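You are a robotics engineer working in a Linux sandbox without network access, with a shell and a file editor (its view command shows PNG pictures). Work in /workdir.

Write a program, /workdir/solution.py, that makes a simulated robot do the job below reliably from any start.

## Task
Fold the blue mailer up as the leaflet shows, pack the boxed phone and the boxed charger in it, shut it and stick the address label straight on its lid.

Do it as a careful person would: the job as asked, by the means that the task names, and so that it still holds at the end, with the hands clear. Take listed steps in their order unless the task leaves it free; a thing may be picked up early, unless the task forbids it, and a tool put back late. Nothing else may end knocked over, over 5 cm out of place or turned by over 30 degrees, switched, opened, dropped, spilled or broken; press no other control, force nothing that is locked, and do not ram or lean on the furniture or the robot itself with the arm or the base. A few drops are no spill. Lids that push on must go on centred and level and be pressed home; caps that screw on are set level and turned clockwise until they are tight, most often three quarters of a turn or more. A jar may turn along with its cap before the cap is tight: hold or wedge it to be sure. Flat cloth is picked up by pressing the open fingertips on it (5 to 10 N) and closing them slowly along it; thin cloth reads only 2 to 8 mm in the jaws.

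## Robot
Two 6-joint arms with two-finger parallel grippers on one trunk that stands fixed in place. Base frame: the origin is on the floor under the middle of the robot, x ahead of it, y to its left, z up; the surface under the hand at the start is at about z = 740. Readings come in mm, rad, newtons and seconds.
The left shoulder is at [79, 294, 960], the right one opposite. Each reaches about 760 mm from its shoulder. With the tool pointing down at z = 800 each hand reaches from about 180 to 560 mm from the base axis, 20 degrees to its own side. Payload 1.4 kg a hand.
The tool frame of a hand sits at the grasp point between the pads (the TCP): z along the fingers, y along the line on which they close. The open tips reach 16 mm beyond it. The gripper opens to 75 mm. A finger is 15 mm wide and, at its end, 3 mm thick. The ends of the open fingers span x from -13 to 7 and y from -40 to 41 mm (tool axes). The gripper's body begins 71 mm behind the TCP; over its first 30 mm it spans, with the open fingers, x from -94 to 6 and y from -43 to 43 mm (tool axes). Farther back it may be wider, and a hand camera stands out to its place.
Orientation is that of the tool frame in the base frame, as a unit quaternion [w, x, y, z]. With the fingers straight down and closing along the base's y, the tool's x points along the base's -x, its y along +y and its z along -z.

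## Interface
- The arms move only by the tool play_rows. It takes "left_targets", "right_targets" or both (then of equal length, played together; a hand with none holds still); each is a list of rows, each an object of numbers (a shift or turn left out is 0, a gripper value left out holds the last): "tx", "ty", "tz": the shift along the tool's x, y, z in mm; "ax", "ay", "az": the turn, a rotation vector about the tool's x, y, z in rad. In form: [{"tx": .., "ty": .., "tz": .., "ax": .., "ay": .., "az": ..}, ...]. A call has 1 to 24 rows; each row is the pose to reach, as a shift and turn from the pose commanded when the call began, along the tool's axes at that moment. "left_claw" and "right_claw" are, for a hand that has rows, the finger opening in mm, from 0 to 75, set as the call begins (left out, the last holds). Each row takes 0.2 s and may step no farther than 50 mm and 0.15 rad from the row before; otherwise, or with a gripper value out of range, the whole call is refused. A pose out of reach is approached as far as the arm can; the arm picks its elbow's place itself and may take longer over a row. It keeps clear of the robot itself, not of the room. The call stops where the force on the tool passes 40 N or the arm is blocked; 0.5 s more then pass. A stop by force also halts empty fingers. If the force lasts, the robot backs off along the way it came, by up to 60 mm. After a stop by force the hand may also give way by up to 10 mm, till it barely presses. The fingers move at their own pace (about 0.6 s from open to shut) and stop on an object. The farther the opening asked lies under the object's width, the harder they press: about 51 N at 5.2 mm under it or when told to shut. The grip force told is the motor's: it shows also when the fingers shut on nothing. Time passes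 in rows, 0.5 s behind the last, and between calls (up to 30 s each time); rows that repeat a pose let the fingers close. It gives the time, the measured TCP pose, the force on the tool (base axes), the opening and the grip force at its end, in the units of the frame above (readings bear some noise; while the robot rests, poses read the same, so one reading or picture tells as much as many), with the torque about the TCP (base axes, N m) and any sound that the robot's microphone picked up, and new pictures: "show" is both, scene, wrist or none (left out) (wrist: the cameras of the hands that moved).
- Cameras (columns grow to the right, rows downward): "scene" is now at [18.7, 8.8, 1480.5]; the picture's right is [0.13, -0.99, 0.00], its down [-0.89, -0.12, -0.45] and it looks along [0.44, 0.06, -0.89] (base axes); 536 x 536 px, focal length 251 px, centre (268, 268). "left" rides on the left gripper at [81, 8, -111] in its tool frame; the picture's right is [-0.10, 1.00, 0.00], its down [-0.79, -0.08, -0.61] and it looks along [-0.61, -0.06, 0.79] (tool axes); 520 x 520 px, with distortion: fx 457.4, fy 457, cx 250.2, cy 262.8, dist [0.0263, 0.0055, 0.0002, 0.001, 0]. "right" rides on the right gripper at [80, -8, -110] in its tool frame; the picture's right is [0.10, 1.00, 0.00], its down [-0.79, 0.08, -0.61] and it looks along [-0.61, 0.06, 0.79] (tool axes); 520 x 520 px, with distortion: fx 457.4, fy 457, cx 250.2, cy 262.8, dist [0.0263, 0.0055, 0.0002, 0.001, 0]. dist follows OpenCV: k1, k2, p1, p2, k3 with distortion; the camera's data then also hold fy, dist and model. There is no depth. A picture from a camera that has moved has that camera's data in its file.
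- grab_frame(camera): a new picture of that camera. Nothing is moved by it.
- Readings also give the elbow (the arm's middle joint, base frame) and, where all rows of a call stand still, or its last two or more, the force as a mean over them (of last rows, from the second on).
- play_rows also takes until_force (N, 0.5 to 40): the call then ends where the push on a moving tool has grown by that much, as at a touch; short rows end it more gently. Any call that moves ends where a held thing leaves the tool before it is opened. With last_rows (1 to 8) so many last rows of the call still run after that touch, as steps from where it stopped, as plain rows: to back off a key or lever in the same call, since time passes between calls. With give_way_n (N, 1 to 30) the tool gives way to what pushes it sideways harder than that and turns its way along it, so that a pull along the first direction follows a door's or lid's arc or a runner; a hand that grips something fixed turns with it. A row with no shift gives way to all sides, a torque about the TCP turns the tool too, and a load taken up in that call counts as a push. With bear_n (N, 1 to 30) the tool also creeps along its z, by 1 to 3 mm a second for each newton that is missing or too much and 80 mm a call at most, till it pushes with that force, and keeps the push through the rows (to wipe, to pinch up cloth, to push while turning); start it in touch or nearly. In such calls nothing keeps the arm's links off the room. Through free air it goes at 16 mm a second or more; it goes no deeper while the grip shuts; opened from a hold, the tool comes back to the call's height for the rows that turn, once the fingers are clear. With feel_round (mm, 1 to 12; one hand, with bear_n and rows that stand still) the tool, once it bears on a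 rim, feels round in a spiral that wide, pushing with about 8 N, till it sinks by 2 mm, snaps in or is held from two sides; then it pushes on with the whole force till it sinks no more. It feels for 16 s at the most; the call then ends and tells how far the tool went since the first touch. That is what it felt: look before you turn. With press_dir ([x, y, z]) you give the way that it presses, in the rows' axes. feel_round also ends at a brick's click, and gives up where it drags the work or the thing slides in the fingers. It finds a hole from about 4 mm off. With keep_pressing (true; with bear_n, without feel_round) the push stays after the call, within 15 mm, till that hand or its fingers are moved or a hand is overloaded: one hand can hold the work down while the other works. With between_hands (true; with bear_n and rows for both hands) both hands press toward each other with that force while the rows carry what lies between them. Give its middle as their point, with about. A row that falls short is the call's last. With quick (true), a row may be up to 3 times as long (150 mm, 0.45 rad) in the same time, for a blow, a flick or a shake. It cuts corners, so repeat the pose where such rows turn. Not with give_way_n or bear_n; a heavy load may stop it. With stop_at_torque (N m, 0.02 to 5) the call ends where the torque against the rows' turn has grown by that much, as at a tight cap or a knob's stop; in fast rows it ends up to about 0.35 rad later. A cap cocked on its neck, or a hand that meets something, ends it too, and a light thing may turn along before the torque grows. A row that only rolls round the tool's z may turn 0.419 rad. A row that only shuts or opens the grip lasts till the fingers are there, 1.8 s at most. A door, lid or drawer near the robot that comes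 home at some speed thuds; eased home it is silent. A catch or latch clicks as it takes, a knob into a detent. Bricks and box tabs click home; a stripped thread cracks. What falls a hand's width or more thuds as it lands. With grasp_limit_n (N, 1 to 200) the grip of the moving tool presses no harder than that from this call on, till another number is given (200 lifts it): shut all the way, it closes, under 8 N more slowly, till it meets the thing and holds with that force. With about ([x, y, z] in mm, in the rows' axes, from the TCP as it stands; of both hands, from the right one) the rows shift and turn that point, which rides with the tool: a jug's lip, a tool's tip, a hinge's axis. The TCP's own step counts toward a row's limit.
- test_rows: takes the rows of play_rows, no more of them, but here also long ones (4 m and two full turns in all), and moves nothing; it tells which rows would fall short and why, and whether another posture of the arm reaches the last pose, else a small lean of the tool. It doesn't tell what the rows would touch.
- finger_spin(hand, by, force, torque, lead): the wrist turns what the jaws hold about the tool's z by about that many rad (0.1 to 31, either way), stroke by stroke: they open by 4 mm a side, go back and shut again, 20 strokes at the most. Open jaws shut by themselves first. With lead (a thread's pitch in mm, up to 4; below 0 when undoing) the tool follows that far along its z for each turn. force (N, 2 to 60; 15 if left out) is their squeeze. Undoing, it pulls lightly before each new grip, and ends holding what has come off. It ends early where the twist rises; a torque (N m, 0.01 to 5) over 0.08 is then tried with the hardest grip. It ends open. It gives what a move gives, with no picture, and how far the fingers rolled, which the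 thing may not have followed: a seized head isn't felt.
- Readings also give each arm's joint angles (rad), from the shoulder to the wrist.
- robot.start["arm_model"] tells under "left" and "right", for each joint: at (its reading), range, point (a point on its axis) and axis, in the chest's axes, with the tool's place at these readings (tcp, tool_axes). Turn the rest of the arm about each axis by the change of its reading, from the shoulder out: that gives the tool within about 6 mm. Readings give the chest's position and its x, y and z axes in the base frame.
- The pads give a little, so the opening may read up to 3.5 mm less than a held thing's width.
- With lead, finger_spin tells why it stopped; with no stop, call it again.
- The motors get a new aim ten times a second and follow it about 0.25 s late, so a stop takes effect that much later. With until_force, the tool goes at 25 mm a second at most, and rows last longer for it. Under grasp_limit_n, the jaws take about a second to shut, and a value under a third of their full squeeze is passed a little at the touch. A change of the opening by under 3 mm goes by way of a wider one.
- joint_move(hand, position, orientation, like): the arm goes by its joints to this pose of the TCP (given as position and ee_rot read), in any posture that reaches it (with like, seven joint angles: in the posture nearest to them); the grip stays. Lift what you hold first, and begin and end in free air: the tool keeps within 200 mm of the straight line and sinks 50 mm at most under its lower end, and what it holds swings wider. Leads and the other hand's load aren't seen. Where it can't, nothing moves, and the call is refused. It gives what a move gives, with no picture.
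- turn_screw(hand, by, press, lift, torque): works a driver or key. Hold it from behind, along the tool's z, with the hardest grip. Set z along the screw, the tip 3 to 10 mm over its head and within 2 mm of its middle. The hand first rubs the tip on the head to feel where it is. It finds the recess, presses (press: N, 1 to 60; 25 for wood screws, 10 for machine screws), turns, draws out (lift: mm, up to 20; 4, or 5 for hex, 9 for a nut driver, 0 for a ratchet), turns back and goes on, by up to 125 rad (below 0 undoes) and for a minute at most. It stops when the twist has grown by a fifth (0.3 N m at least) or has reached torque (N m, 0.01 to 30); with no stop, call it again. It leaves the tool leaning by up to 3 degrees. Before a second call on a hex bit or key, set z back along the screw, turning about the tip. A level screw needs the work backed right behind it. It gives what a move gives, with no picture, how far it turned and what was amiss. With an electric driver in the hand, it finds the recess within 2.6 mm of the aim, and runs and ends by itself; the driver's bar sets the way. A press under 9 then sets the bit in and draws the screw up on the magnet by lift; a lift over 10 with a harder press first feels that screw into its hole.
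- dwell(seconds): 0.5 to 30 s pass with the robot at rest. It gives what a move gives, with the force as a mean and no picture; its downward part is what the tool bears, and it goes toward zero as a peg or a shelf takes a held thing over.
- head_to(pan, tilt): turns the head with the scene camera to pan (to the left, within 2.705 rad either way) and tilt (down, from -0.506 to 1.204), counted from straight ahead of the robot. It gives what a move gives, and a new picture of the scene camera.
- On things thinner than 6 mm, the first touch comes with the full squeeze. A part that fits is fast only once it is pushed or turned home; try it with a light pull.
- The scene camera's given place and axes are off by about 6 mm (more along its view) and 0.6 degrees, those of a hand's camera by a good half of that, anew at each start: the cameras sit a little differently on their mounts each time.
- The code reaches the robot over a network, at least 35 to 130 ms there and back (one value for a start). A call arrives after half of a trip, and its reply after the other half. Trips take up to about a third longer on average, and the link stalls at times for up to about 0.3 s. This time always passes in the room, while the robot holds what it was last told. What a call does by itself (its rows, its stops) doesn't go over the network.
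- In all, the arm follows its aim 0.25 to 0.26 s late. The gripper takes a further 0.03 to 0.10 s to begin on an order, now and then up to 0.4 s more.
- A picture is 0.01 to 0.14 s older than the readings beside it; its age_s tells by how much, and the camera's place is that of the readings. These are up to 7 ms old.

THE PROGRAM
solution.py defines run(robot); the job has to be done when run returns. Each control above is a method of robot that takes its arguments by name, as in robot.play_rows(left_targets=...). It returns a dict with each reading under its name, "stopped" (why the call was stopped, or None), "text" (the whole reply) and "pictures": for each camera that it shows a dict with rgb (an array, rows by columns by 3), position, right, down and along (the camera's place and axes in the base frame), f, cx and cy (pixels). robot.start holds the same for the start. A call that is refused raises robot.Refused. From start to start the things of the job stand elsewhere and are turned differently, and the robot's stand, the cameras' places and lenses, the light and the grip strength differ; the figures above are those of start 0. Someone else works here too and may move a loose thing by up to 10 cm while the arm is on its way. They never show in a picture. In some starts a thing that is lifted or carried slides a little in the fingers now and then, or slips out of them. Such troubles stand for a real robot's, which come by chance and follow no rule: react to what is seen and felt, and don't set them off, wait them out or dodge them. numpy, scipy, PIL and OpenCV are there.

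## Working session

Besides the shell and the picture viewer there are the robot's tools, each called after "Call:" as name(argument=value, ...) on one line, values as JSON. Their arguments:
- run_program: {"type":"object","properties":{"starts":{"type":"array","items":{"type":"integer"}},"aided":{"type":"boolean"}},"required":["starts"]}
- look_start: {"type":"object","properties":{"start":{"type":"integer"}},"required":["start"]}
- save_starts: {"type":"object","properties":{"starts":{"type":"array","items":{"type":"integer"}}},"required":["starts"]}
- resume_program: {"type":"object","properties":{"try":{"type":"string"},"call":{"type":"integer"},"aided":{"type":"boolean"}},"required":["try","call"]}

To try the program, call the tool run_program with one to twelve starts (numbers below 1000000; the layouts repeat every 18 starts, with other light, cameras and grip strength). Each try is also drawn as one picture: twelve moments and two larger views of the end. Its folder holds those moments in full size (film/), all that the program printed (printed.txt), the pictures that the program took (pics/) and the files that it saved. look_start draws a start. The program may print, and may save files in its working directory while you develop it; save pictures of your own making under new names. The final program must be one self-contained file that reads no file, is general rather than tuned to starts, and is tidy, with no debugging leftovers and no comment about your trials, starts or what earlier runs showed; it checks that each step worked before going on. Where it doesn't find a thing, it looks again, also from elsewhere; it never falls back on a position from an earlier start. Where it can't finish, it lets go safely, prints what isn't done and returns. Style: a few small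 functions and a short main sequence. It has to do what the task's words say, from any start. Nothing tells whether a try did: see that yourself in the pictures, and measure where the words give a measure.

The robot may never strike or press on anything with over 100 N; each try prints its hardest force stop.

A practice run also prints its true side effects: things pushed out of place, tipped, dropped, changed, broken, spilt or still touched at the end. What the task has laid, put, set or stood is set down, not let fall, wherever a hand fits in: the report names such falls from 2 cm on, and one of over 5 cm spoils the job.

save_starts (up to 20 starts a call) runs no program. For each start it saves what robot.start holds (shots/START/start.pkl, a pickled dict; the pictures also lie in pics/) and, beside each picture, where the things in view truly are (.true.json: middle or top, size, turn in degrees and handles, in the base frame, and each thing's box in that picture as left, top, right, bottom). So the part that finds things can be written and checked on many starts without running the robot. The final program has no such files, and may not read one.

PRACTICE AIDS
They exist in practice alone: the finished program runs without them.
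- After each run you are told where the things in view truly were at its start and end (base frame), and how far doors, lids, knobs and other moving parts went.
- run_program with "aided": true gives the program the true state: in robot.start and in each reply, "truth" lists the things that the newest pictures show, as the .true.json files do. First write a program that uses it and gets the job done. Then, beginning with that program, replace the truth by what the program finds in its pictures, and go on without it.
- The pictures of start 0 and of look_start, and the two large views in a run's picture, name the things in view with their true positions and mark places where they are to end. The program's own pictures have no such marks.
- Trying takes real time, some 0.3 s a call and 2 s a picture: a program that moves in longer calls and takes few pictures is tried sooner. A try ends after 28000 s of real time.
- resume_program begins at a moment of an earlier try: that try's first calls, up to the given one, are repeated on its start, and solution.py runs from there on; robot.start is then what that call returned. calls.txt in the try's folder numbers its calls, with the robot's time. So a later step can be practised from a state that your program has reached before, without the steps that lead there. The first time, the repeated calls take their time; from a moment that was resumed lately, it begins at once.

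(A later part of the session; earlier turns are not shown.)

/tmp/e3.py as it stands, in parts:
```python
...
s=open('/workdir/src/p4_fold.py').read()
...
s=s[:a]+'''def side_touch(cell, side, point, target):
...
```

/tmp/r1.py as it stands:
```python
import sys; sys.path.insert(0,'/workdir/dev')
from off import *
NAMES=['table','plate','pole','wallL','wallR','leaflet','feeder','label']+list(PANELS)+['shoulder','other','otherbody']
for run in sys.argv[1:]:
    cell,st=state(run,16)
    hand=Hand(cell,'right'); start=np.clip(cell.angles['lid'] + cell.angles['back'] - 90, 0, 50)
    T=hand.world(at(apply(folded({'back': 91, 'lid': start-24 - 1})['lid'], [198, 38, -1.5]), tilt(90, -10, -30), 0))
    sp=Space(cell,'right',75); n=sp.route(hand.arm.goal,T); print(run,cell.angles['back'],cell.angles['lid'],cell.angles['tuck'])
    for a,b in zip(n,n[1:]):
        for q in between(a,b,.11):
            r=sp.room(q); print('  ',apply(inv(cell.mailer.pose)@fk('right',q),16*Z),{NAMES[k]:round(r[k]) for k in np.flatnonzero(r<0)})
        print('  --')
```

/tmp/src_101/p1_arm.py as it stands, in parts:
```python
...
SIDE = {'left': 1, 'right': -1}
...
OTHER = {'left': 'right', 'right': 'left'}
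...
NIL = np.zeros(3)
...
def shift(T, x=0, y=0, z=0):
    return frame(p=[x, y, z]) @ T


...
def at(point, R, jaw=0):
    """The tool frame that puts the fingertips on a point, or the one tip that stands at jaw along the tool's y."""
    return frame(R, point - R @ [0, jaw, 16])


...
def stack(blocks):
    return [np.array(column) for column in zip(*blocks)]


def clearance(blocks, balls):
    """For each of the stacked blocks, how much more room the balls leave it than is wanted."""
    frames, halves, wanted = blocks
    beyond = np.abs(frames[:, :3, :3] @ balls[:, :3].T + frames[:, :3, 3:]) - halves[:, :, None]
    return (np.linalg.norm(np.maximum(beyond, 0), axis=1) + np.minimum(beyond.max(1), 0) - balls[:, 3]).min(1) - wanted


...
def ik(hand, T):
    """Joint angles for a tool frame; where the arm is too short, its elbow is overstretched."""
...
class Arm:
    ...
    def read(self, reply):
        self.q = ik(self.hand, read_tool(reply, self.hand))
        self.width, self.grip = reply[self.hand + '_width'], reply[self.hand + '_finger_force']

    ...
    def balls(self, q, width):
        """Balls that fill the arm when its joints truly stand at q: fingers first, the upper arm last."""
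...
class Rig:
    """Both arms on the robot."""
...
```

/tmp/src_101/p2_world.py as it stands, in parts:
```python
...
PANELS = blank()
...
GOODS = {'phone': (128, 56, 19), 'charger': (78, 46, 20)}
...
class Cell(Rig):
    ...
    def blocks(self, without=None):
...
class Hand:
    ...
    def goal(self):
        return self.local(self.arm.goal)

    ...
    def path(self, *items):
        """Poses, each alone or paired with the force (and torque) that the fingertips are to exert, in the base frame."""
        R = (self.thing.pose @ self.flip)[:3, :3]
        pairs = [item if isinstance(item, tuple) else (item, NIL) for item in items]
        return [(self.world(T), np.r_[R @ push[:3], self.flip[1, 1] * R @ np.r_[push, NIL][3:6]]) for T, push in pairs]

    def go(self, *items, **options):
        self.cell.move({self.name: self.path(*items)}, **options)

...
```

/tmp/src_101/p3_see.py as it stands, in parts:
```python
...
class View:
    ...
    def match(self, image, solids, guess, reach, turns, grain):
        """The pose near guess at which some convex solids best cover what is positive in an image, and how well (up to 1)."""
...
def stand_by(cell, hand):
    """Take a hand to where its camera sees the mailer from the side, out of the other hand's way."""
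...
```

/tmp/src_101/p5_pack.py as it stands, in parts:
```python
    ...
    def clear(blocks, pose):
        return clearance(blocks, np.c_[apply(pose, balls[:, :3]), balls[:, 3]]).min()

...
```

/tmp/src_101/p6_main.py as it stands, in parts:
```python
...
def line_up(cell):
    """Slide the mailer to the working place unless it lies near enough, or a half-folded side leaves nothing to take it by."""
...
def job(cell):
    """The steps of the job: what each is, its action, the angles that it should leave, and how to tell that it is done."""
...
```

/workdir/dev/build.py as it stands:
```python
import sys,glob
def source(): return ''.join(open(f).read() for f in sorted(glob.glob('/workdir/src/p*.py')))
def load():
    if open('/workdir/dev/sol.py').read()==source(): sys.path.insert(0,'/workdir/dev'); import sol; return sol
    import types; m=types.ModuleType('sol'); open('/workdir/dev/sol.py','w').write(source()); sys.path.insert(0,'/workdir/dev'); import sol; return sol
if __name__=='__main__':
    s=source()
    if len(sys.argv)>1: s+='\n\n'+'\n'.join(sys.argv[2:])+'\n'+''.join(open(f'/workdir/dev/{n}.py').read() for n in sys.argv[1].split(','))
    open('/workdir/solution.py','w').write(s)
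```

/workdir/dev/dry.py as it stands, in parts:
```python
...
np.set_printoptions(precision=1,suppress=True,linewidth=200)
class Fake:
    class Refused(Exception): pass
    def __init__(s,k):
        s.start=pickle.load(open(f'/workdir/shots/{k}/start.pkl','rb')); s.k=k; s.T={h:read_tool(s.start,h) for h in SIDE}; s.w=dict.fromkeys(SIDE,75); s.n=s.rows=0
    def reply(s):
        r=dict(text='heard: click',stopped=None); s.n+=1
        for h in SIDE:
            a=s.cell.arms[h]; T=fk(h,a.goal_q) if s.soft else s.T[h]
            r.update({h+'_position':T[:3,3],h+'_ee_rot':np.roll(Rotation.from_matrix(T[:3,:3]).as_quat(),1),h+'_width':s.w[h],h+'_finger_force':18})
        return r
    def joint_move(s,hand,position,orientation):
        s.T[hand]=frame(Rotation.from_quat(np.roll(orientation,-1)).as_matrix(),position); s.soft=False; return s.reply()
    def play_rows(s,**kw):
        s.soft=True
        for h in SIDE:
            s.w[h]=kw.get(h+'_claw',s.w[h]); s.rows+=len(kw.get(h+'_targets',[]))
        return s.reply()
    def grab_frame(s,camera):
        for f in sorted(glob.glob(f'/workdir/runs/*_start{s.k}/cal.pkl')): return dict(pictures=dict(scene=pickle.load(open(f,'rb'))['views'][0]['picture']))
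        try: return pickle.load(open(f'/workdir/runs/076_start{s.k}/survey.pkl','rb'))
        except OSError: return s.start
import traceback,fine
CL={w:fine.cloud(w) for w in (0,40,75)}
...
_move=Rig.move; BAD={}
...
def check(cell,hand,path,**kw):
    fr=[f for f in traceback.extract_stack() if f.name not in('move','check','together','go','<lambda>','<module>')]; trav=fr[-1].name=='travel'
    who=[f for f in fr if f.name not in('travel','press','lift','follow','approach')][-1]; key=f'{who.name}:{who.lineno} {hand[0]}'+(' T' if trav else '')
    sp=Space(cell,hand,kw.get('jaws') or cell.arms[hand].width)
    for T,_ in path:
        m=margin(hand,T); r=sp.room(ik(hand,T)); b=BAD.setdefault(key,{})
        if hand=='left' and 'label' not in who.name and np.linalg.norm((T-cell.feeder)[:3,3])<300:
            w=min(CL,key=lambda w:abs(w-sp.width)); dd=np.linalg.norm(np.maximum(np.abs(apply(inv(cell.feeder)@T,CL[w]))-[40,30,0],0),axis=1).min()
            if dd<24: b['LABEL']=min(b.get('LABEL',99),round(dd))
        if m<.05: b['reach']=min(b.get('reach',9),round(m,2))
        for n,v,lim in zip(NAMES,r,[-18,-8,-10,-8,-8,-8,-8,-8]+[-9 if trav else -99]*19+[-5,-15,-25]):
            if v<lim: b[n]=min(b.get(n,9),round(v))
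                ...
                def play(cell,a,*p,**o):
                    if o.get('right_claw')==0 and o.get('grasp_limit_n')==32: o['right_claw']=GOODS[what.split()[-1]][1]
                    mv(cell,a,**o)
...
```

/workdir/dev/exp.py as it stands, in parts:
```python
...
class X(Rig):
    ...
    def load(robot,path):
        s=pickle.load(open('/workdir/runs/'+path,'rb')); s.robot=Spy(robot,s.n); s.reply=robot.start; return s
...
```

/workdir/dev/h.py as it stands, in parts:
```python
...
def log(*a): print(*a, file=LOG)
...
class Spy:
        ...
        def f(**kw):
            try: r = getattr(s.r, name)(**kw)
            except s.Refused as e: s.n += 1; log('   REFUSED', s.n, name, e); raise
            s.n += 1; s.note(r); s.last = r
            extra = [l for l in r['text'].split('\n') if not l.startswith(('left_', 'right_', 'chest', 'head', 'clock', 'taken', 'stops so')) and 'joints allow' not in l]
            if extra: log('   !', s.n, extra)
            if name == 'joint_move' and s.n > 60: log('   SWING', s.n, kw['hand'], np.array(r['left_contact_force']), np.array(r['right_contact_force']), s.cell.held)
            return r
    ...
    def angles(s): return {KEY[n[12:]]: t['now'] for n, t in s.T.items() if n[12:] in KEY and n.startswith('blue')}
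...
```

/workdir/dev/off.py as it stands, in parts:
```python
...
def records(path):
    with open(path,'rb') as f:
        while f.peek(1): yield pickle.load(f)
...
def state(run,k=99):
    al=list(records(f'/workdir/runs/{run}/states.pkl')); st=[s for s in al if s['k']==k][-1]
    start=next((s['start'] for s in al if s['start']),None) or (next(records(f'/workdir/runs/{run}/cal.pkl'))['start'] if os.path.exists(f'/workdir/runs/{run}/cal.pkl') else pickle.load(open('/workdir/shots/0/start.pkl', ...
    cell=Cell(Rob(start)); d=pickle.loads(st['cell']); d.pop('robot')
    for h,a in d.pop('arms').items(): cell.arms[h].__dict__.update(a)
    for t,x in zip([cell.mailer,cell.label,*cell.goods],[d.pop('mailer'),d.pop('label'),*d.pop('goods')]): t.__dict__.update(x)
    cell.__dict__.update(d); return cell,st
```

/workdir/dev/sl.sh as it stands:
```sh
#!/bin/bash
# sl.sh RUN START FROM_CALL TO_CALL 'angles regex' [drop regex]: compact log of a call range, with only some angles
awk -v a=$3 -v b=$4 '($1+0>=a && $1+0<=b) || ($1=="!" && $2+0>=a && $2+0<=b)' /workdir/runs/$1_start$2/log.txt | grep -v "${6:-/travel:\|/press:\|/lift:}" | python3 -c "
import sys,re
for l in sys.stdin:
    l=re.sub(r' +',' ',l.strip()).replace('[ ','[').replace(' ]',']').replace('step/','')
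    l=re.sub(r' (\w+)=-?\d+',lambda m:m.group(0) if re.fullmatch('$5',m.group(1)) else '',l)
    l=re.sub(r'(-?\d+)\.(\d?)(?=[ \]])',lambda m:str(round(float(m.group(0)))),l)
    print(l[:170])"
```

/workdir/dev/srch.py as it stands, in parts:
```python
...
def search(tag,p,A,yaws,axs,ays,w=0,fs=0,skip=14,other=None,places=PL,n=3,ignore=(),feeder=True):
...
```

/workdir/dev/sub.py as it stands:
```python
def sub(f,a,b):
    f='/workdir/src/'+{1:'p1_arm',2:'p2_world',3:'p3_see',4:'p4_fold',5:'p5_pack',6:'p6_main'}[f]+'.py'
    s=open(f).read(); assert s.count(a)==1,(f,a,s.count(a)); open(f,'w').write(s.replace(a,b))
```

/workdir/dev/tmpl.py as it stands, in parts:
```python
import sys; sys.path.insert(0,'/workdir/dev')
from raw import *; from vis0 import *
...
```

```bash
cd /workdir; bash dev/sl.sh 101 152 213 400 'B|Lid|F' '/travel:\|/press:\|/lift:\|together\|slide_good\|find\|SWING' | cut -c1-130 | head -64
```

```text
213 TRACK ['s', 'l'] err [2 -2 0] lfe:-4/0 lt:3/-0 ro:-4/-1 rt:3/-0 B:84/84 rbe:-6/-11 (0.5s)
223 pry_front:1153 l [-80 45 -5] e[0 0 -6] w58 g8 r13 | M[371 27 -4] F=28 B=84
224 pry_front:1154 l [-76 45 5] e[4 0 -5] w57 g1 r12 | M[371 27 -4] F=47 B=84
225 pry_front:1157 l [-67 46 14] e[4 1 -6] w44 g7 r15 | M[372 27 -4] F=76 B=61
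226 pry_front:1158 l [-72 46 24] e[-4 1 6] w50 g1 r10 | M[373 27 -4] F=61 B=61
227 pry_front:1159 l [-83 44 85] e[-2 -1 0] w70 g0 r10 | M[373 27 -4] F=36 B=62
231 TRACK ['s', 'l'] err [0 -1 0] lt:4/0 lo:-3/0 li:3/0 F:35/36 ro:-4/-0 rt:4/-0 B:62/62 (1.0s)
241 fold_front/fork_front:1225 l [-98 12 19] e[-10 7 -2] w22 g14 r6 | M[372 27 -4] F=26 B=62
242 fold_front/fork_front:1227 l [-95 11 28] e[-10 7 -1] w16 g20 r3 | M[372 27 -4] F=35 B=62
243 fold_front/fork_front:1227 l [-81 13 43] e[-29 8 -5] w10 g21 r13 | M[372 27 -4] F=56 B=62
244 fold_front/fork_front:1228 l [-20 10 43] e[4 5 4] w2 g57 r13 | M[372 27 -4] F=125 B=52 Lid=-2
245 fold_front/fork_front:1229 l [-33 11 30] e[-8 6 -5] w25 g1 r2 | M[372 27 -4] F=106 B=62 Lid=-2
246 fold_front/fork_front:1230 l [-76 17 42] e[-2 0 0] w25 g0 r6 | M[372 27 -4] F=62 B=62 Lid=-2
248 fold_front:1242 l [-75 17 43] e[0 0 0] w25 g0 r4 | M[372 27 -4] F=62 B=62 Lid=-2
249 fold_front:1243 l [-16 20 43] e[-8 3 -4] w25 g1 r8 | M[373 27 -4] F=118 B=62 Lid=-2
250 fold_front/bear_down:1132 l [-11 22 40] e[4 2 -3] w25 g1 r5 | M[373 27 -4] F=124 B=62 Lid=-2
251 fold_front/bear_down:1132 l [-5 22 34] e[6 0 -6] w25 g2 r9 | M[373 27 -4] F=135 B=62 Lid=-2
252 fold_front/bear_down:1132 l [-3 22 29] e[2 1 -4] w25 g2 r16 | M[373 27 -4] F=140 B=62 Lid=-2
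253 fold_front/bear_down:1132 l [-1 23 26] e[2 1 -3] w26 g3 r20 | M[373 27 -4] F=142 B=62 Lid=-2
254 fold_front/bear_down:1132 l [-3 26 21] e[-2 2 -6] w26 g4 r20 | M[373 27 -4] F=146 B=62 Lid=-2
! 255 ['stopped in row 6 (left hand): the held thing left the tool; the commanded pose is now the measured one']
256 fold_front:1246 l [-54 25 88] e[7 -1 -3] w25 g0 r3 | M[391 24 -7] F=73 B=64
260 TRACK ['s', 'l'] err [1 -1 0] lt:5/0 lo:-4/0 li:4/-0 F:73/73 ro:-5/-0 rt:4/-0 B:64/64 (0.8s)
267 TRACK ['s', 'l', 'r'] err [0 0 0] lt:5/0 lo:-4/0 li:4/-0 ro:-4/0 rt:4/-0 (0.2s)
297 TRACK ['s', 'l', 'r'] err [1 0 0] lt:4/0 lo:-4/0 li:3/-0 ro:-4/0 rt:4/-0 (0.2s)
307 TRACK ['s', 'l'] err [0 1 0] ro:-3/0 rt:4/-0 (0.1s)
310 TRACK ['s', 'r'] err [0 -1 0] lt:5/0 li:4/-0 (0.1s)
315 line_up/slide_mailer:1116 l [-46 223 -1] e[-4 -2 -1] w0 g41 r3 | M[375 22 0] F=73 B=64
315 line_up/slide_mailer:1116 r [10 -228 2] e[-5 -4 2] w0 g41 r11 | M[375 22 0] F=73 B=64
316 line_up/slide_mailer:1116 l [-45 223 -1] e[-3 -1 -1] w0 g41 r2 | M[377 23 0] F=73 B=64
316 line_up/slide_mailer:1116 r [15 -227 2] e[0 -3 2] w0 g42 r11 | M[377 23 0] F=73 B=64
324 TRACK ['s', 'l', 'r'] err [0 0 0] lt:4/0 lo:-4/0 li:3/-0 ro:-4/0 rt:4/-0 (0.2s)
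327 TRACK ['s', 'r'] err [0 0 0] (0.1s)
332 fold_front:1241 l [-70 17 45] e[-3 1 -4] w25 g0 r4 | M[378 24 0] F=73 B=66
334 fold_front:1242 l [-68 16 47] e[-1 -1 -1] w25 g0 r3 | M[378 24 0] F=73 B=66
335 fold_front:1243 l [-8 19 44] e[0 2 -4] w26 g1 r6 | M[378 24 0] F=125 B=66
336 fold_front/bear_down:1132 l [-1 21 38] e[7 2 -6] w26 g1 r6 | M[378 24 0] F=136 B=66
337 fold_front/bear_down:1132 l [-1 27 30] e[0 6 -7] w26 g2 r10 | M[378 24 0] F=140 B=66
338 fold_front/bear_down:1132 l [0 28 26] e[1 1 -4] w26 g2 r14 | M[378 24 0] F=143 B=66
339 fold_front/bear_down:1132 l [-11 37 14] e[-11 9 -12] w26 g10 r19 | M[380 23 0] F=143 B=66
340 fold_front/bear_down:1132 l [-12 38 14] e[-2 1 0] w26 g11 r21 | M[380 23 0] F=141 B=66
! 341 ['stopped in row 6 (left hand): the held thing left the tool; the commanded pose is now the measured one']
342 fold_front:1246 l [-63 37 85] e[7 -1 0] w25 g0 r3 | M[393 22 -2] F=66 B=67
346 TRACK ['s', 'l'] err [1 -1 0] rfe:-10/-6 lt:5/0 lo:-4/-0 li:4/-0 F:66/66 ro:-5/-0 rt:4/-1 B:67/67 (0.8s)
353 TRACK ['s', 'l'] err [0 2 0] ro:-4/0 rt:5/-0 (0.1s)
357 TRACK ['s', 'r'] err [0 -1 0] lt:5/0 lo:-4/0 li:4/-0 (0.1s)
362 line_up/slide_mailer:1116 l [-29 230 -1] e[-2 0 -1] w0 g40 r4 | M[378 24 0] F=66 B=68
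362 line_up/slide_mailer:1116 r [-6 -224 2] e[2 -2 2] w0 g44 r7 | M[378 24 0] F=66 B=68
363 line_up/slide_mailer:1116 l [-28 230 -1] e[-1 1 -1] w0 g41 r4 | M[378 25 0] F=66 B=68
363 line_up/slide_mailer:1116 r [-7 -223 2] e[0 -1 2] w0 g43 r8 | M[378 25 0] F=66 B=68
371 TRACK ['s', 'l', 'r'] err [0 0 0] lt:5/0 lo:-4/0 li:3/-0 ro:-4/0 rt:4/-0 (0.2s)
374 TRACK ['s', 'r'] err [0 0 0] (0.2s)
379 fold_front:1241 l [-75 18 42] e[-2 2 -3] w25 g0 r3 | M[378 25 0] F=66 B=68
381 fold_front:1242 l [-72 16 43] e[0 0 -2] w25 g0 r5 | M[378 25 0] F=66 B=68
382 fold_front:1243 l [-8 19 43] e[-1 2 -4] w25 g1 r6 | M[378 25 0] F=125 B=68
383 fold_front/bear_down:1132 l [0 21 36] e[8 2 -7] w25 g1 r5 | M[378 25 0] F=138 B=68
384 fold_front/bear_down:1132 l [3 22 32] e[3 1 -4] w25 g2 r13 | M[378 25 0] F=141 B=68
385 fold_front/bear_down:1132 l [2 25 27] e[-1 3 -5] w26 g2 r15 | M[378 25 0] F=144 B=68
386 fold_front/bear_down:1132 l [-9 36 14] e[-10 10 -13] w27 g9 r19 | M[381 25 -1] F=144 B=68
387 fold_front/bear_down:1132 l [-10 36 13] e[-1 1 -1] w27 g11 r21 | M[381 25 -1] F=144 B=68
! 388 ['stopped in row 7 (left hand): the held thing left the tool; the commanded pose is now the measured one']
389 fold_front:1246 l [-62 36 81] e[6 -1 -2] w25 g0 r3 | M[393 24 -2] F=67 B=68
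393 TRACK ['s', 'l'] err [1 -1 0] lt:5/0 lo:-4/0 li:4/-0 F:67/67 ro:-5/-0 rt:5/-0 B:68/68 (0.8s)
400 TRACK ['s', 'l'] err [0 2 0] ro:-3/0 rt:5/-0 (0.1s)
```

```bash
cd /workdir; cat > dev/stops.py <<'EOF'
import sys,re,glob,collections
C=collections.defaultdict(list)
for run in sys.argv[1:]:
  for d in sorted(glob.glob(f'/workdir/runs/{run}_start*')):
    L=open(d+'/log.txt').read().split('\n'); step='p'
    for i,l in enumerate(L):
        m=re.match(r'=== (\d+)',l)
        if m: step=m[1]
        if l.startswith('   !') and 'click' not in l:
            kind='slip' if 'left the tool' in l else 'force' if 'force' in l else 'short' if 'out of reach' in l else 'leant' if 'leant' in l else re.sub(r'\d+','',l)[6:60]
            nxt=next((x for x in L[i:] if re.match(r'\s*\d+ \S+\s+[lr] \[',x)),'0 end')
            C[kind,step,nxt.split()[1]].append(d.split('start')[-1]+':'+l.split()[1])
for k,v in sorted(C.items()): print(*k,len(v),*v[:6])
EOF
python3 dev/stops.py 101; echo; python3 dev/stops.py 100
```

```text
force 0 slide_mailer/together:1102 1 153:116
force 0 step/pry_front:1153 5 145:176 148:139 149:158 150:118 167:158
force 10 fold_side/seat_wall:1420 1 145:498
force 16 shut_lid/follow:588 2 167:894 167:895
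force 18 stick_label/lay_label:1694 1 145:742
force 3 step/pry_front:1153 1 148:291
short 11 travel/travel:515 2 148:765 148:767
slip 0 step/pry_front:1154 2 148:162 148:183
slip 0 step/pry_front:1157 2 154:121 154:122
slip 10 fold_side/seat_wall:1411 5 148:698 149:484 151:470 154:473 160:559
slip 10 fold_side/seat_wall:1418 3 151:473 157:484 167:493
slip 10 fold_side/seat_wall:1419 1 145:496
slip 10 fold_side/seat_wall:1421 2 150:499 151:477
slip 10 step/fold_side:1392 7 148:692 150:482 154:468 157:472 159:540 160:554
slip 10 step/fold_side:1393 5 145:489 148:694 150:484 150:485 151:466
slip 16 shut_lid/follow:588 1 159:736
slip 18 stick_label/take_label:1674 1 150:737
slip 3 step/pry_front:1153 1 154:200
slip 3 step/pry_front:1154 2 150:201 160:255
slip 4 step/fold_front:1246 11 148:329 148:377 148:393 150:229 152:255 152:341
slip 9 fold_side/seat_wall:1410 2 160:456 160:457
slip 9 fold_side/seat_wall:1411 8 145:422 148:624 149:411 151:372 154:396 157:404
slip 9 fold_side/seat_wall:1419 1 150:420
slip 9 fold_side/seat_wall:1420 1 145:427
slip 9 fold_side/seat_wall:1421 3 151:378 151:384 154:407
slip 9 step/fold_side:1392 6 145:417 149:401 151:364 157:397 159:441 167:411
slip 9 step/fold_side:1393 8 149:403 149:404 149:405 150:411 151:366 167:413
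slip 9 step/fold_side:1394 1 159:444

['stopped in row  (right hand): the arm was blocked; t 11 pack/set_down:1576 1 113:710
force 0 slide_mailer/together:1085 1 141:101
force 0 step/pry_front:1136 1 113:209
force 10 fold_side/seat_wall:1403 2 108:412 119:489
force 18 stick_label/lay_label:1677 1 137:765
force 18 stick_label/take_label:1657 2 110:713 117:796
force 9 fold_side/seat_wall:1403 1 117:469
force 9 fold_side/start_side:1302 1 113:438
short 1 step/raise_back:1168 4 141:296 141:310 141:324 141:337
short 11 travel/travel:497 1 113:674
slip 0 step/pry_front:1140 1 120:123
slip 10 fold_side/seat_wall:1393 1 123:613
slip 10 fold_side/seat_wall:1394 5 108:407 111:512 117:580 119:484 122:484
slip 10 fold_side/seat_wall:1401 1 110:510
slip 10 fold_side/seat_wall:1402 1 120:469
slip 10 fold_side/seat_wall:1404 1 120:472
slip 10 step/fold_side:1375 7 108:402 110:503 111:502 113:530 119:479 120:455
slip 10 step/fold_side:1376 4 111:504 120:457 123:609 123:610
slip 16 shut_lid/follow:570 2 108:621 117:769
slip 18 stick_label/take_label:1657 2 117:794 122:688
slip 3 step/pry_front:1136 1 117:255
slip 3 step/pry_front:1137 1 137:268
slip 9 fold_side/seat_wall:1394 8 108:333 110:430 111:415 113:465 117:463 119:410
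slip 9 fold_side/seat_wall:1401 3 108:336 117:466 119:413
slip 9 fold_side/seat_wall:1402 1 123:521
slip 9 fold_side/seat_wall:1404 5 110:441 113:471 119:417 120:392 123:524
slip 9 step/fold_side:1375 9 108:328 110:425 111:407 113:460 117:458 120:382
slip 9 step/fold_side:1376 3 119:406 123:506 123:507
slip 9 step/fold_side:1377 1 111:410
```

```bash
cd /workdir; grep '^=== ' runs/101_start148/log.txt | cut -c1-50 | tr '\n' ' ' | sed 's/, clock[^=]*//g'; echo; bash dev/sl.sh 101 148 255 470 'B|Lid|F' '/travel:\|/press:\|/lift:\|together\|slide_good\|slide_mailer\|find\|SWING' | cut -c1-110 | head -50
```

```text
=== 0 start the front wall (call 61=== 1 raise the back wall (call 212=== 2 fold the back wall (call 239=== 3 lift the front wall (call 257=== 4 fold the front wall (call 303=== 5 fold the left front ear (call 444=== 6 fold the right front ear (call 478=== 7 fold the right back ear (call 512=== 8 fold the left back ear (call 537=== 9 fold the left wall (call 571=== 10 fold the right wall (call 652=== 11 pack the phone (call 727=== 12 pack the charger (call 817=== 13 fold the left wing (call 845=== 14 fold the right wing (call 869=== 15 fold the tuck flap (call 894=== 16 shut the lid (call 927=== 17 press the lid home (call 1002=== 18 stick the label on (call 1002=== stop END M[369 33 -19.8] lfe=89 ri=97 F=85 rt= 
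257 TRACK ['s', 'l'] err [0 -2 0] rbe:-4/-12 lbe:-0/-12 B:82/85 Lid:5/0 (0.5s)
264 TRACK ['s', 'l'] err [-2 0 0] rbe:-6/-12 lbe:-7/-12 B:81/85 Lid:6/0 (0.1s)
268 TRACK ['s', 'r'] err [0 -1 0] lo:-3/0 rbe:-7/-12 lbe:-4/-12 Lid:6/0 (0.1s)
282 TRACK ['s', 'l', 'r'] err [0 -1 0] rt:3/-0 lbe:-0/-12 B:81/85 (0.2s)
287 TRACK ['s', 'l'] err [-1 1 0] rt:3/-0 lbe:-0/-12 (0.1s)
! 291 ['stopped in row 2 (left hand): the force on the tool passed its limit at 40 N (the readings are from af
292 pry_front:1153 l [-89 44 -2] e[-8 -1 -3] w60 g16 r17 | M[380 28 -1] F=17 B=81
293 pry_front:1154 l [-87 42 7] e[1 -2 -3] w58 g10 r15 | M[380 28 -1] F=34 B=81
294 pry_front:1157 l [-79 43 22] e[4 1 3] w45 g13 r18 | M[380 28 -1] F=62 B=64
295 pry_front:1158 l [-79 41 22] e[1 -2 3] w51 g0 r3 | M[385 26 -2] F=26 B=64
296 pry_front:1159 l [-97 42 83] e[-5 0 -2] w70 g0 r4 | M[380 29 -1] F=26 B=65
303 TRACK ['s', 'l', 'r'] err [0 -1 0] F:27/26 rt:3/-0 B:64/65 (0.6s)
306 TRACK ['s', 'r'] err [-1 -1 0] (0.1s)
315 fold_front/fork_front:1225 l [-93 8 14] e[-5 3 2] w34 g21 r12 | M[380 29 -1] F=26 B=65
316 fold_front/fork_front:1227 l [-91 8 28] e[-6 3 -1] w22 g13 r3 | M[380 29 -1] F=40 B=65
317 fold_front/fork_front:1227 l [-59 7 47] e[-7 2 0] w4 g15 r5 | M[380 29 -1] F=86 B=65
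318 fold_front/fork_front:1228 l [-26 8 38] e[-1 3 -1] w2 g58 r12 | M[380 29 -1] F=125 B=52 Lid=-2
319 fold_front/fork_front:1229 l [-31 10 30] e[-7 6 -5] w26 g1 r2 | M[380 29 -1] F=109 B=62 Lid=-2
320 fold_front/fork_front:1230 l [-76 17 43] e[-1 0 0] w25 g0 r6 | M[380 29 -1] F=62 B=62 Lid=-2
322 fold_front:1242 l [-75 17 43] e[-1 0 0] w25 g0 r5 | M[380 29 -1] F=62 B=62 Lid=-2
323 fold_front:1243 l [-15 18 44] e[-7 1 -3] w26 g1 r7 | M[380 29 -1] F=120 B=62 Lid=-2
324 fold_front/bear_down:1132 l [-8 20 42] e[6 2 -2] w26 g1 r2 | M[380 29 -1] F=128 B=62 Lid=-2
325 fold_front/bear_down:1132 l [-6 23 34] e[2 3 -7] w26 g2 r9 | M[380 29 -1] F=136 B=62 Lid=-2
326 fold_front/bear_down:1132 l [-4 24 30] e[1 1 -4] w26 g2 r16 | M[380 29 -1] F=140 B=62 Lid=-2
327 fold_front/bear_down:1132 l [-3 24 28] e[1 0 -3] w26 g3 r21 | M[380 29 -1] F=143 B=62 Lid=-2
328 fold_front/bear_down:1132 l [-8 31 16] e[-5 6 -12] w26 g17 r22 | M[386 29 -3] F=144 B=63 Lid=-2
! 329 ['stopped in row 6 (left hand): the held thing left the tool; the commanded pose is now the measured one
330 fold_front:1246 l [-59 30 84] e[7 0 -2] w25 g0 r3 | M[401 28 -6] F=65 B=65 Lid=-2
334 TRACK ['s', 'l'] err [-1 -1 0] F:66/65 rt:4/-0 ro:-4/-0 lbe:-5/-8 B:64/65 (0.8s)
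342 TRACK ['s', 'l'] err [-2 0 0] rt:4/-0 ro:-5/0 (0.1s)
346 TRACK ['s', 'r'] err [0 0 0] lo:-3/0 (0.1s)
360 TRACK ['s', 'l', 'r'] err [-1 0 0] ri:4/0 rt:5/-0 ro:-4/0 lo:-3/0 lt:4/-0 (0.2s)
363 TRACK ['s', 'r'] err [-1 -1 0] (0.1s)
368 fold_front:1241 l [-75 19 42] e[-2 2 -2] w24 g0 r3 | M[378 27 0] F=65 B=66
370 fold_front:1242 l [-71 15 46] e[2 -2 1] w24 g0 r4 | M[378 27 0] F=65 B=66
371 fold_front:1243 l [-8 18 44] e[-1 1 -3] w25 g1 r7 | M[378 27 -1] F=128 B=66
372 fold_front/bear_down:1132 l [-2 19 38] e[6 1 -6] w25 g1 r6 | M[378 27 -1] F=137 B=66
373 fold_front/bear_down:1132 l [1 20 35] e[3 1 -3] w25 g2 r11 | M[378 27 -1] F=141 B=66
374 fold_front/bear_down:1132 l [2 21 32] e[1 1 -3] w25 g2 r16 | M[378 27 -1] F=144 B=66
375 fold_front/bear_down:1132 l [-8 28 20] e[-10 8 -11] w25 g4 r19 | M[378 27 -1] F=145 B=66
376 fold_front/bear_down:1132 l [-13 32 17] e[-5 4 -4] w26 g9 r20 | M[379 27 -1] F=146 B=66
! 377 ['stopped in row 7 (left hand): the held thing left the tool; the commanded pose is now the measured one
378 fold_front:1246 l [-66 33 85] e[5 1 -2] w25 g0 r4 | M[388 26 -2] F=70 B=67
382 TRACK ['s', 'l'] err [0 -1 0] ri:4/0 F:71/70 rt:6/-0 ro:-5/-0 lo:-4/0 lt:4/-0 li:3/-0 B:67/67 (0.8s)
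384 fold_front:1241 l [-71 18 44] e[-2 1 -3] w26 g0 r3 | M[388 26 -2] F=70 B=67
386 fold_front:1242 l [-71 18 45] e[-1 1 -2] w26 g0 r1 | M[388 26 -2] F=70 B=67
387 fold_front:1243 l [-10 19 44] e[-3 2 -3] w25 g0 r9 | M[388 26 -2] F=127 B=67
388 fold_front/bear_down:1132 l [-2 21 39] e[7 2 -5] w25 g1 r4 | M[388 26 -2] F=137 B=67
389 fold_front/bear_down:1132 l [0 22 35] e[3 1 -4] w26 g2 r9 | M[388 26 -2] F=141 B=67
390 fold_front/bear_down:1132 l [2 23 31] e[2 1 -4] w25 g2 r16 | M[388 26 -2] F=144 B=67
```

```bash
cd /workdir; python3 - <<'EOF'
import glob,re
for d in sorted(glob.glob('runs/10[01]_start*')):
    L=open(d+'/log.txt').read().split('\n')
    i=[k for k,l in enumerate(L) if 'fold_front/bear_down' in l][:5]
    if not i: continue
    o=[]
    for k in i[1:]:
        m=re.search(r'l \[(.*?)\].*M\[(\S+).* F=(\d+)',L[k]); o.append(','.join(f'{float(x):.0f}' for x in m[1].split())+f' F{m[3]}')
    t=next(l for l in L[i[-1]:] if 'TRACK' in l)
    rw=[re.search(r' F=(\d+)',l)[1] for l in L if 'right_wall' in l and '/travel' not in l and re.search(r'[lr] \[ *-',l)]
    print(d[-3:],' | '.join(o),re.search(r'F:\S+',t)[0],'rw',*rw[:6])
EOF
```

```text
108 -3,19,38 F137 | -1,19,35 F141 | 1,20,32 F144 | -9,27,20 F147 F:82/82 rw 93 83 93 83 93 83
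110 -1,19,37 F138 | 1,20,34 F141 | 3,20,32 F144 | -6,25,22 F148 F:83/82 rw 93 83 93 83 93 83
111 1,19,37 F138 | 3,20,34 F142 | 5,20,31 F145 | 7,20,28 F149 F:85/84 rw 93 85 93 85 93 85
113 0,19,37 F138 | 2,19,34 F141 | 4,20,31 F144 | 6,20,27 F148 F:84/83 rw 93 84 93 84 93 84
117 -2,18,37 F139 | 0,18,35 F142 | 2,18,32 F145 | 3,19,28 F149 F:85/84 rw 93 84 93 84 93 84
119 -6,21,37 F137 | -4,21,34 F140 | -2,22,32 F143 | -9,27,23 F147 F:83/83 rw 93 83 93 83 93 83
120 0,18,36 F138 | 3,19,34 F141 | 4,19,32 F144 | 7,20,28 F148 F:84/83 rw 93 83 93 83 93 83
122 -2,19,37 F136 | 1,19,33 F140 | 3,20,31 F143 | 0,21,25 F147 F:83/82 rw 93 82 93 83 93 83
123 -2,19,39 F138 | 1,20,35 F142 | 4,20,32 F145 | 5,21,30 F149 F:85/84 rw 93 84 93 85 93 85
125 -2,19,37 F138 | 0,19,35 F141 | 2,20,32 F144 | 4,20,28 F148 F:84/84 rw 93 84 93 84 93 84
137 -1,19,38 F137 | 1,20,34 F140 | 3,20,31 F144 | 5,21,28 F148 F:83/83 rw 93 83 93 83 93 83
145 -6,21,37 F137 | -4,22,34 F140 | -2,22,31 F144 | -14,30,19 F147 F:77/76 rw 93 84 93 84 93 84
148 -6,23,34 F136 | -4,24,30 F140 | -3,24,28 F143 | -8,31,16 F144 F:66/65 rw 93 89 93 89 93 89
149 -1,20,37 F138 | 1,20,34 F141 | 4,20,31 F144 | 5,21,28 F148 F:85/84 rw 93 84 93 85 93 85
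150 -2,20,38 F136 | 0,21,34 F140 | 2,22,31 F143 | -3,29,18 F146 F:73/73 rw 93 88 93 88 93 88
151 -0,18,37 F138 | 2,19,34 F141 | 4,19,31 F144 | 5,20,27 F148 F:84/84 rw 93 84 93 84 93 84
152 -5,22,34 F135 | -3,22,29 F140 | -1,23,26 F142 | -3,26,21 F146 F:73/73 rw
154 -2,20,36 F137 | -0,21,33 F140 | 2,21,30 F143 | -2,24,23 F147 F:83/83 rw 93 83 93 83 93 83
157 -2,19,37 F138 | -0,19,34 F141 | 2,20,31 F144 | 4,20,28 F148 F:84/84 rw 93 84 93 84 93 84
159 -2,19,38 F137 | 1,20,35 F140 | 3,20,33 F143 | 5,20,29 F148 F:83/83 rw 93 83 93 83 93 83
160 -1,18,37 F137 | 1,19,34 F141 | 4,20,30 F144 | 6,20,26 F148 F:84/83 rw 93 83 93 84 93 84
167 -0,19,36 F138 | 2,20,33 F141 | 4,20,31 F144 | 5,20,27 F148 F:84/84 rw 93 84 93 84 93 84
```

```bash
cd /workdir/dev; cat > routes.py <<'EOF'
"""routes.py RUNDIR...: replay each step from its recorded state with a perfect robot; report routes that pass close to things"""
import sys; sys.path.insert(0,'/workdir/dev')
from off import *
import traceback,collections
src=open('/workdir/dev/dry.py').read(); exec(src[src.index('class Fake'):src.index('import traceback')])
PN=[n if isinstance(n,str) else n[0]+'LR'[n[1]<0] for n in PANELS]
OUT=collections.defaultdict(list); _move=Rig.move; cur=[]
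def move(cell,paths,**kw):
    if sys._getframe(1).f_code.co_name=='travel':
        for h,p in paths.items():
            w0=cell.arms[h].width; w1=w0 if kw.get('jaws') is None else kw['jaws']; qs=[cell.arms[h].goal]+[T for T,_ in p]
            for i,(A,B) in enumerate(zip(qs,qs[1:])):
                for t in (0,.33,.67,1): cur.append((ik(h,A)*(1-t)+t*ik(h,B),np.interp(i+t,[0,3],[w0,w1])))
    _move(cell,paths,**kw)
Rig.move=move; _travel=S.travel
def travel(cell,hand,T,jaws=None,force=NIL,without=None):
    cur.clear(); b=stack(cell.blocks(without)); b[2]=0*b[2]; other=cell.arms[OTHER[hand]].shape
    names=['table','plate','pole','wallL','wallR','leaflet']+['feeder','label']*(without is not cell.label)+[g.name for g in cell.goods if g is not without and not g.placed]+PN+['other']
    _travel(cell,hand,T,jaws,force,without); R=[]
    for q,w in cur:
        B=cell.arms[hand].balls(q,w); R.append(np.r_[clearance(b,B),(cdist(B[:,:3],other[:,:3])-B[:,3:]-other[:,3]).min()])
    R=np.array(R); who=[f for f in traceback.extract_stack() if f.name not in('travel','approach','<lambda>')][-1].name
    for n,lo,a,z in zip(names,R.min(0),R[0],R[-1]):
        if lo<min(6,min(a,z)-3): OUT[k,who,hand[0],n].append(f'{tag}:{lo:.0f}')
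S.travel=travel
def look(cell,doubt=()):
    free=[hand for hand in SIDE if not cell.held or hand!=cell.held[0]]
    for hand in sorted(free,key=lambda hand:cell.arms[hand].goal[2,3]): S.stand_by(cell,hand)
S.track=lambda cell,views,doubt=():(cell.mailer.pose,cell.angles)
S.has_moved=lambda *a:False; S.look=look; S.approach=lambda h,T,j:h.travel(T,j); S.find_closely=lambda *a:0; S.View=lambda *a:None
mv=Rig.play
def play(cell,a,*p,**o):
    if o.get('right_claw')==0 and o.get('grasp_limit_n')==32: o['right_claw']=GOODS['phone' if k==11 else 'charger'][1]
    mv(cell,a,**o)
Rig.play=play
for run in sys.argv[1:]:
    tag=run.split('start')[-1]; ks=[s['k'] for s in records(f'/workdir/runs/{run}/states.pkl')]
    for k in ks[:-1]:
        if os.environ.get('K') and str(k) not in os.environ['K'].split(','): continue
        c,_=state(run,k); r=Fake(0); r.start=c.robot.start; r.cell=c; c.robot=r; r.w={h:a.width for h,a in c.arms.items()}; r.T={h:a.aim for h,a in c.arms.items()}
        for a in c.arms.values(): a.sure=True
        what,action,aims,done=list(job(c))[k]
        if done(): continue
        try:
            line_up(c); action(); c.angles.update(aims)
            if what.startswith('pack'): action.args[1].placed=True
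            look(c)
        except Trouble as e: OUT[k,'TROUBLE',str(e),''].append(tag)
for key,v in sorted(OUT.items()): print(*key,len(v),*v[:7])
EOF
cat > routes.sh <<'EOF'
cd /workdir/dev; python3 -c "import build; build.load()"
(python3 routes.py $(cd ../runs; ls -d $1_start*) > /tmp/ra.txt 2>&1 & python3 routes.py $(cd ../runs; ls -d $2_start*) > /tmp/rb.txt 2>&1; wait); cat /tmp/ra.txt /tmp/rb.txt | sort -n | cut -c1-110
EOF
time bash routes.sh 100 101
```

```text
1 stand_by l tuck 12 108:-10 110:-10 111:-10 113:-9 117:-10 119:-10 120:-10
1 stand_by l tuck 12 145:-10 148:-10 149:-10 150:-10 151:-10 152:-10 153:-9
2 stand_by l tuck 11 108:-9 110:-9 111:-9 113:-9 117:-9 119:-9 120:-9
2 stand_by l tuck 11 145:-9 148:-9 149:-9 150:-9 151:-9 152:-9 154:-9
16 shut_lid r lid 10 108:-6 110:-7 111:-5 117:-6 119:-6 120:-6 122:-6
16 shut_lid r lid 10 145:-5 148:-6 149:-8 150:-6 151:-6 154:-6 157:-6
16 shut_lid r tuck 10 108:-9 110:-10 111:-8 117:-8 119:-10 120:-9 122:-9
16 shut_lid r tuck 10 145:-8 148:-9 149:-9 150:-9 151:-9 154:-9 157:-8
real	5m9.393s
user	9m44.745s
sys	0m0.687s
```

```bash
cd /workdir; cat > /tmp/e.py <<'EOF'
import sys,re
sys.path.insert(0,'/workdir/dev')
from sub import sub
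sub(2,"(0, 0, -70, 50), (0, -60, -30, 40), ","")
sub(4,"(7.5, 19, 0), (8, 23, 3)","(7.5, 19, 0), (8.7, 22, 3)")
sub(4,"""    hand.go(*[shift(hand.pose, x, 0, z) for x, z in ((0, 0), (-14, 14), (-38, 24), (-62, 28), (-58, 70))], step=12)
""","""    hand.go(hand.pose, *[at([x, 21, z], hand.goal[:3, :3]) for x, z in ((-11, 43), (-35, 53), (-59, 57), (-55, 99))], jaws=33, step=12)
""")
sub(4,"jaws=43, grip=24, step=6)","jaws=43 if cell.angles['front'] > 5 else 52, grip=24, step=6)")
EOF
python3 /tmp/e.py; K=1,2,16 bash dev/routes.sh 100 101
```

```text
1 stand_by l tuck 12 108:-10 110:-10 111:-10 113:-9 117:-10 119:-10 120:-10
1 stand_by l tuck 12 145:-10 148:-10 149:-10 150:-10 151:-10 152:-10 153:-9
2 stand_by l tuck 11 108:-9 110:-9 111:-9 113:-9 117:-9 119:-9 120:-9
2 stand_by l tuck 11 145:-9 148:-9 149:-9 150:-9 151:-9 152:-9 154:-9
```

```bash
cd /workdir/dev; python3 /tmp/r1.py 101_start149 | cut -c1-170; sed -i "s/Space(cell,'right',75)/Space(cell,'right',0)/" /tmp/r1.py;  python3 /tmp/r1.py 101_start149 | cut -c1-170
```

```text
101_start149 82.4 2.9 49.1
   [  19.  -172.1  237.5] {}
   [  21.2 -151.9  242. ] {}
   [  22.1 -130.9  246.8] {}
   [  21.4 -109.1  251.8] {}
   [ 19.1 -86.7 257.2] {}
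   [ 15.3 -63.9 262.8] {}
   [  9.7 -40.6 268.8] {}
   [  2.3 -17.1 275. ] {}
  --
   [ 14.5  -2.6 260.5] {}
   [ 26.1  11.5 244.7] {}
   [ 37.1  25.  227.6] {}
   [ 47.3  37.8 209.4] {'tuck': -14}
  --
   [ 61.4  39.2 186.6] {'tuck': -25}
   [ 74.8  39.2 163.2] {'tuck': -34}
   [ 87.3  38.  139.4] {'lid': -13, 'tuck': -41}
  --
101_start149 82.4 2.9 49.1
   [  22.6 -180.6  249.6] {}
   [  28.5 -170.1  265.9] {}
   [  33.  -159.6  282.2] {}
   [  36.3 -149.4  298.4] {}
   [  38.4 -139.5  314.3] {}
   [  39.2 -129.8  330.1] {}
   [  38.9 -120.6  345.5] {}
   [  37.5 -111.7  360.6] {}
  --
   [ 50.8 -93.3 339.7] {}
   [ 62.2 -74.9 317.5] {}
   [ 71.7 -56.8 294.3] {}
   [ 79.1 -39.1 270.2] {}
   [ 84.6 -22.  245.2] {}
   [ 88.1  -5.6 219.5] {}
   [ 89.7   9.9 193.2] {}
   [ 89.4  24.5 166.5] {'lid': -9, 'tuck': -15}
   [ 87.3  38.  139.4] {'lid': -23, 'tuck': -27}
  --
```

```bash
cd /workdir; awk '($1+0>=755 && $1+0<=790) || ($1=="!" && $2+0>=755 && $2+0<=790) || /TROUBLE/' runs/101_start148/log.txt | sed 's/ lfe=.*//; s/  */ /g' | cut -c1-230 | head -30; grep -h "^   ! 674" -B2 -A3 runs/100_start113/log.txt | sed 's/ ri=.*//; s/  */ /g'| cut -c1-230
```

```text
756 TRACK ['s', 'l', 'r'] err [-0.3 -0.8 0.2] ri:91/94 rt:88/85 (0.2s)
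757 travel/travel:515 r [ -32.9 -343.8 95.2] e[-1.4 0.6 -1.4] w75 g0 r4 | M[378 27 -1.0]
759 travel/travel:515 r [ -9.5 -359.8 34.1] e[-1.3 -0.6 0.1] w75 g0 r4 | M[378 27 -1.0]
761 step/pack:1614 r [ -9.2 -360.5 2.9] e[-1.1 -1.3 -1.1] w75 g0 r4 | M[378 27 -1.0]
762 step/pack:1615 r [ -4.1 -360.4 5.9] e[ 4.1 -1.3 1.9] w56 g28 r2 | M[378 27 -1.0]
763 step/pack:1618 r [ -6.8 -360.4 31.2] e[ 1.4 -1.2 2.2] w56 g27 r4 | M[378 27 -1.0]
 ! 765 ['right hand out of reach, approached as far as the arm can: row 16 (row 16: the arm would meet the other arm; short by 16.0 mm and 0.0 rad)']
 TROUBLE an arm could not reach
765 travel/travel:515 r [-41.9 -17.2 161.5] e[0. 0. 0.] w56 g28 r14 | M[378 27 -0.8]
 ! 767 ['right hand out of reach, approached as far as the arm can: row 1 (row 1: the arm would meet the other arm; short by 4.0 mm and 0.017 rad)']
769 travel/travel:515 r [ -15.4 -364. 77.5] e[-7.3 -4.9 -1.5] w56 g28 r1 | M[378 27 -1.0]
772 pack/set_down:1593 r [ -7.5 -361. 11.7] e[ 0.6 -1.8 -2.3] w56 g28 r3 | M[378 27 -1.0]
773 pack/set_down:1594 r [ -6.7 -360. 5.9] e[ 1.4 -0.9 2.9] w56 g28 r9 | M[378 27 -1.0]
774 pack/set_down:1596 r [ -8.3 -359.6 6. ] e[-0.1 -0.4 2. ] w64 g0 r1 | M[378 27 -1.0]
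775 pack/set_down:1597 r [ -7.5 -358.6 86. ] e[0.6 0.6 2. ] w64 g0 r3 | M[378 27 -1.0]
777 let_go/back_off:1794 r [ -7. -357.7 145.7] e[ 0.4 0.8 -0.6] w74 g0 r3 | M[378 27 -0.9]
779 stand_by/travel:515 r [ 19.4 -192.3 233.9] e[0.3 0.3 0.6] w74 g0 r2 | M[378 27 -1.0]
782 TRACK ['s', 'l', 'r'] err [-0.2 -0.5 0.2] ri:91/94 rt:88/85 (0.2s)
783 park/travel:515 l [-135.6 270.8 286. ] e[-2.5 -1.1 0.2] w75 g0 r4 | M[378 27 -0.8]
784 park/travel:515 r [-125.7 -327.7 286.8] e[-1. 0.1 1. ] w74 g0 r4 | M[378 27 -1.0]
790 travel/travel:515 r [ -37.2 -342.7 94.9] e[-2.2 0.7 -1.7] w74 g0 r4 | M[378 27 -1.0]
670 step/pack:1598 r [ -28.2 -226.6 7.1] e[5.9 1.4 3.1] w56 g30 r1 | M[303 64 -1.8] t85
671 step/pack:1601 r [ -30. -225.8 32.9] e[4.1 2.2 3.9] w56 g30 r4 | M[303 64 -1.8] t85
 ! 674 ['right hand out of reach, approached as far as the arm can: row 14 (row 14: the arm would meet the other arm; short by 13.0 mm and 0.07 rad)']
 TROUBLE an arm could not reach
674 travel/travel:497 r [-39.1 -6.4 158.4] e[0. 0. 0.] w56 g30 r7 | M[303 64 -1.8] t85
 SWING 675 right [ 0.5 0.8 -1. ] [ 0.7 0.8 -0.1] None
```

```bash
cd /workdir; python3 - <<'EOF'
import glob,re
for d in sorted(glob.glob('runs/09[5-9]_start*')+glob.glob('runs/10*_start*')):
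    prev=None;step='p'
    for l in open(d+'/log.txt'):
        m=re.match(r'=== (\d+)',l)
        if m: step=m[1]
        m=re.match(r'\s*(\d+) (\S+)\s+[lr] \[.*M\[(\S+) (\S+) (\S+)\]',l)
        if m:
            p=[float(x) for x in m.groups()[2:]]
            if prev and 'travel' in m[2] and abs(p[0]-prev[0])+abs(p[1]-prev[1])>15: print(d[5:],step,m[1],m[2],prev,p)
            prev=p
EOF
```

```text
095_start36 17 646 stand_by/travel:474 [411.0, 34.0, 2.2] [469.0, 80.0, 10.8]
095_start36 17 693 travel/travel:474 [373.0, 39.0, 2.0] [365.0, 25.0, 1.0]
095_start36 17 696 travel/travel:474 [365.0, 25.0, 1.0] [358.0, 14.0, 4.8]
095_start36 17 699 travel/travel:474 [358.0, 14.0, 4.8] [347.0, -3.0, 4.2]
095_start39 17 743 stand_by/travel:474 [416.0, 33.0, 0.6] [425.0, 110.0, 12.8]
095_start50 17 801 stand_by/travel:474 [409.0, -1.0, 4.0] [379.0, 196.0, -1.0]
100_start113 11 568 travel/travel:497 [356.0, 52.0, -1.0] [379.0, 56.0, -5.5]
100_start113 11 574 travel/travel:497 [385.0, 55.0, -5.3] [396.0, 62.0, -5.5]
```

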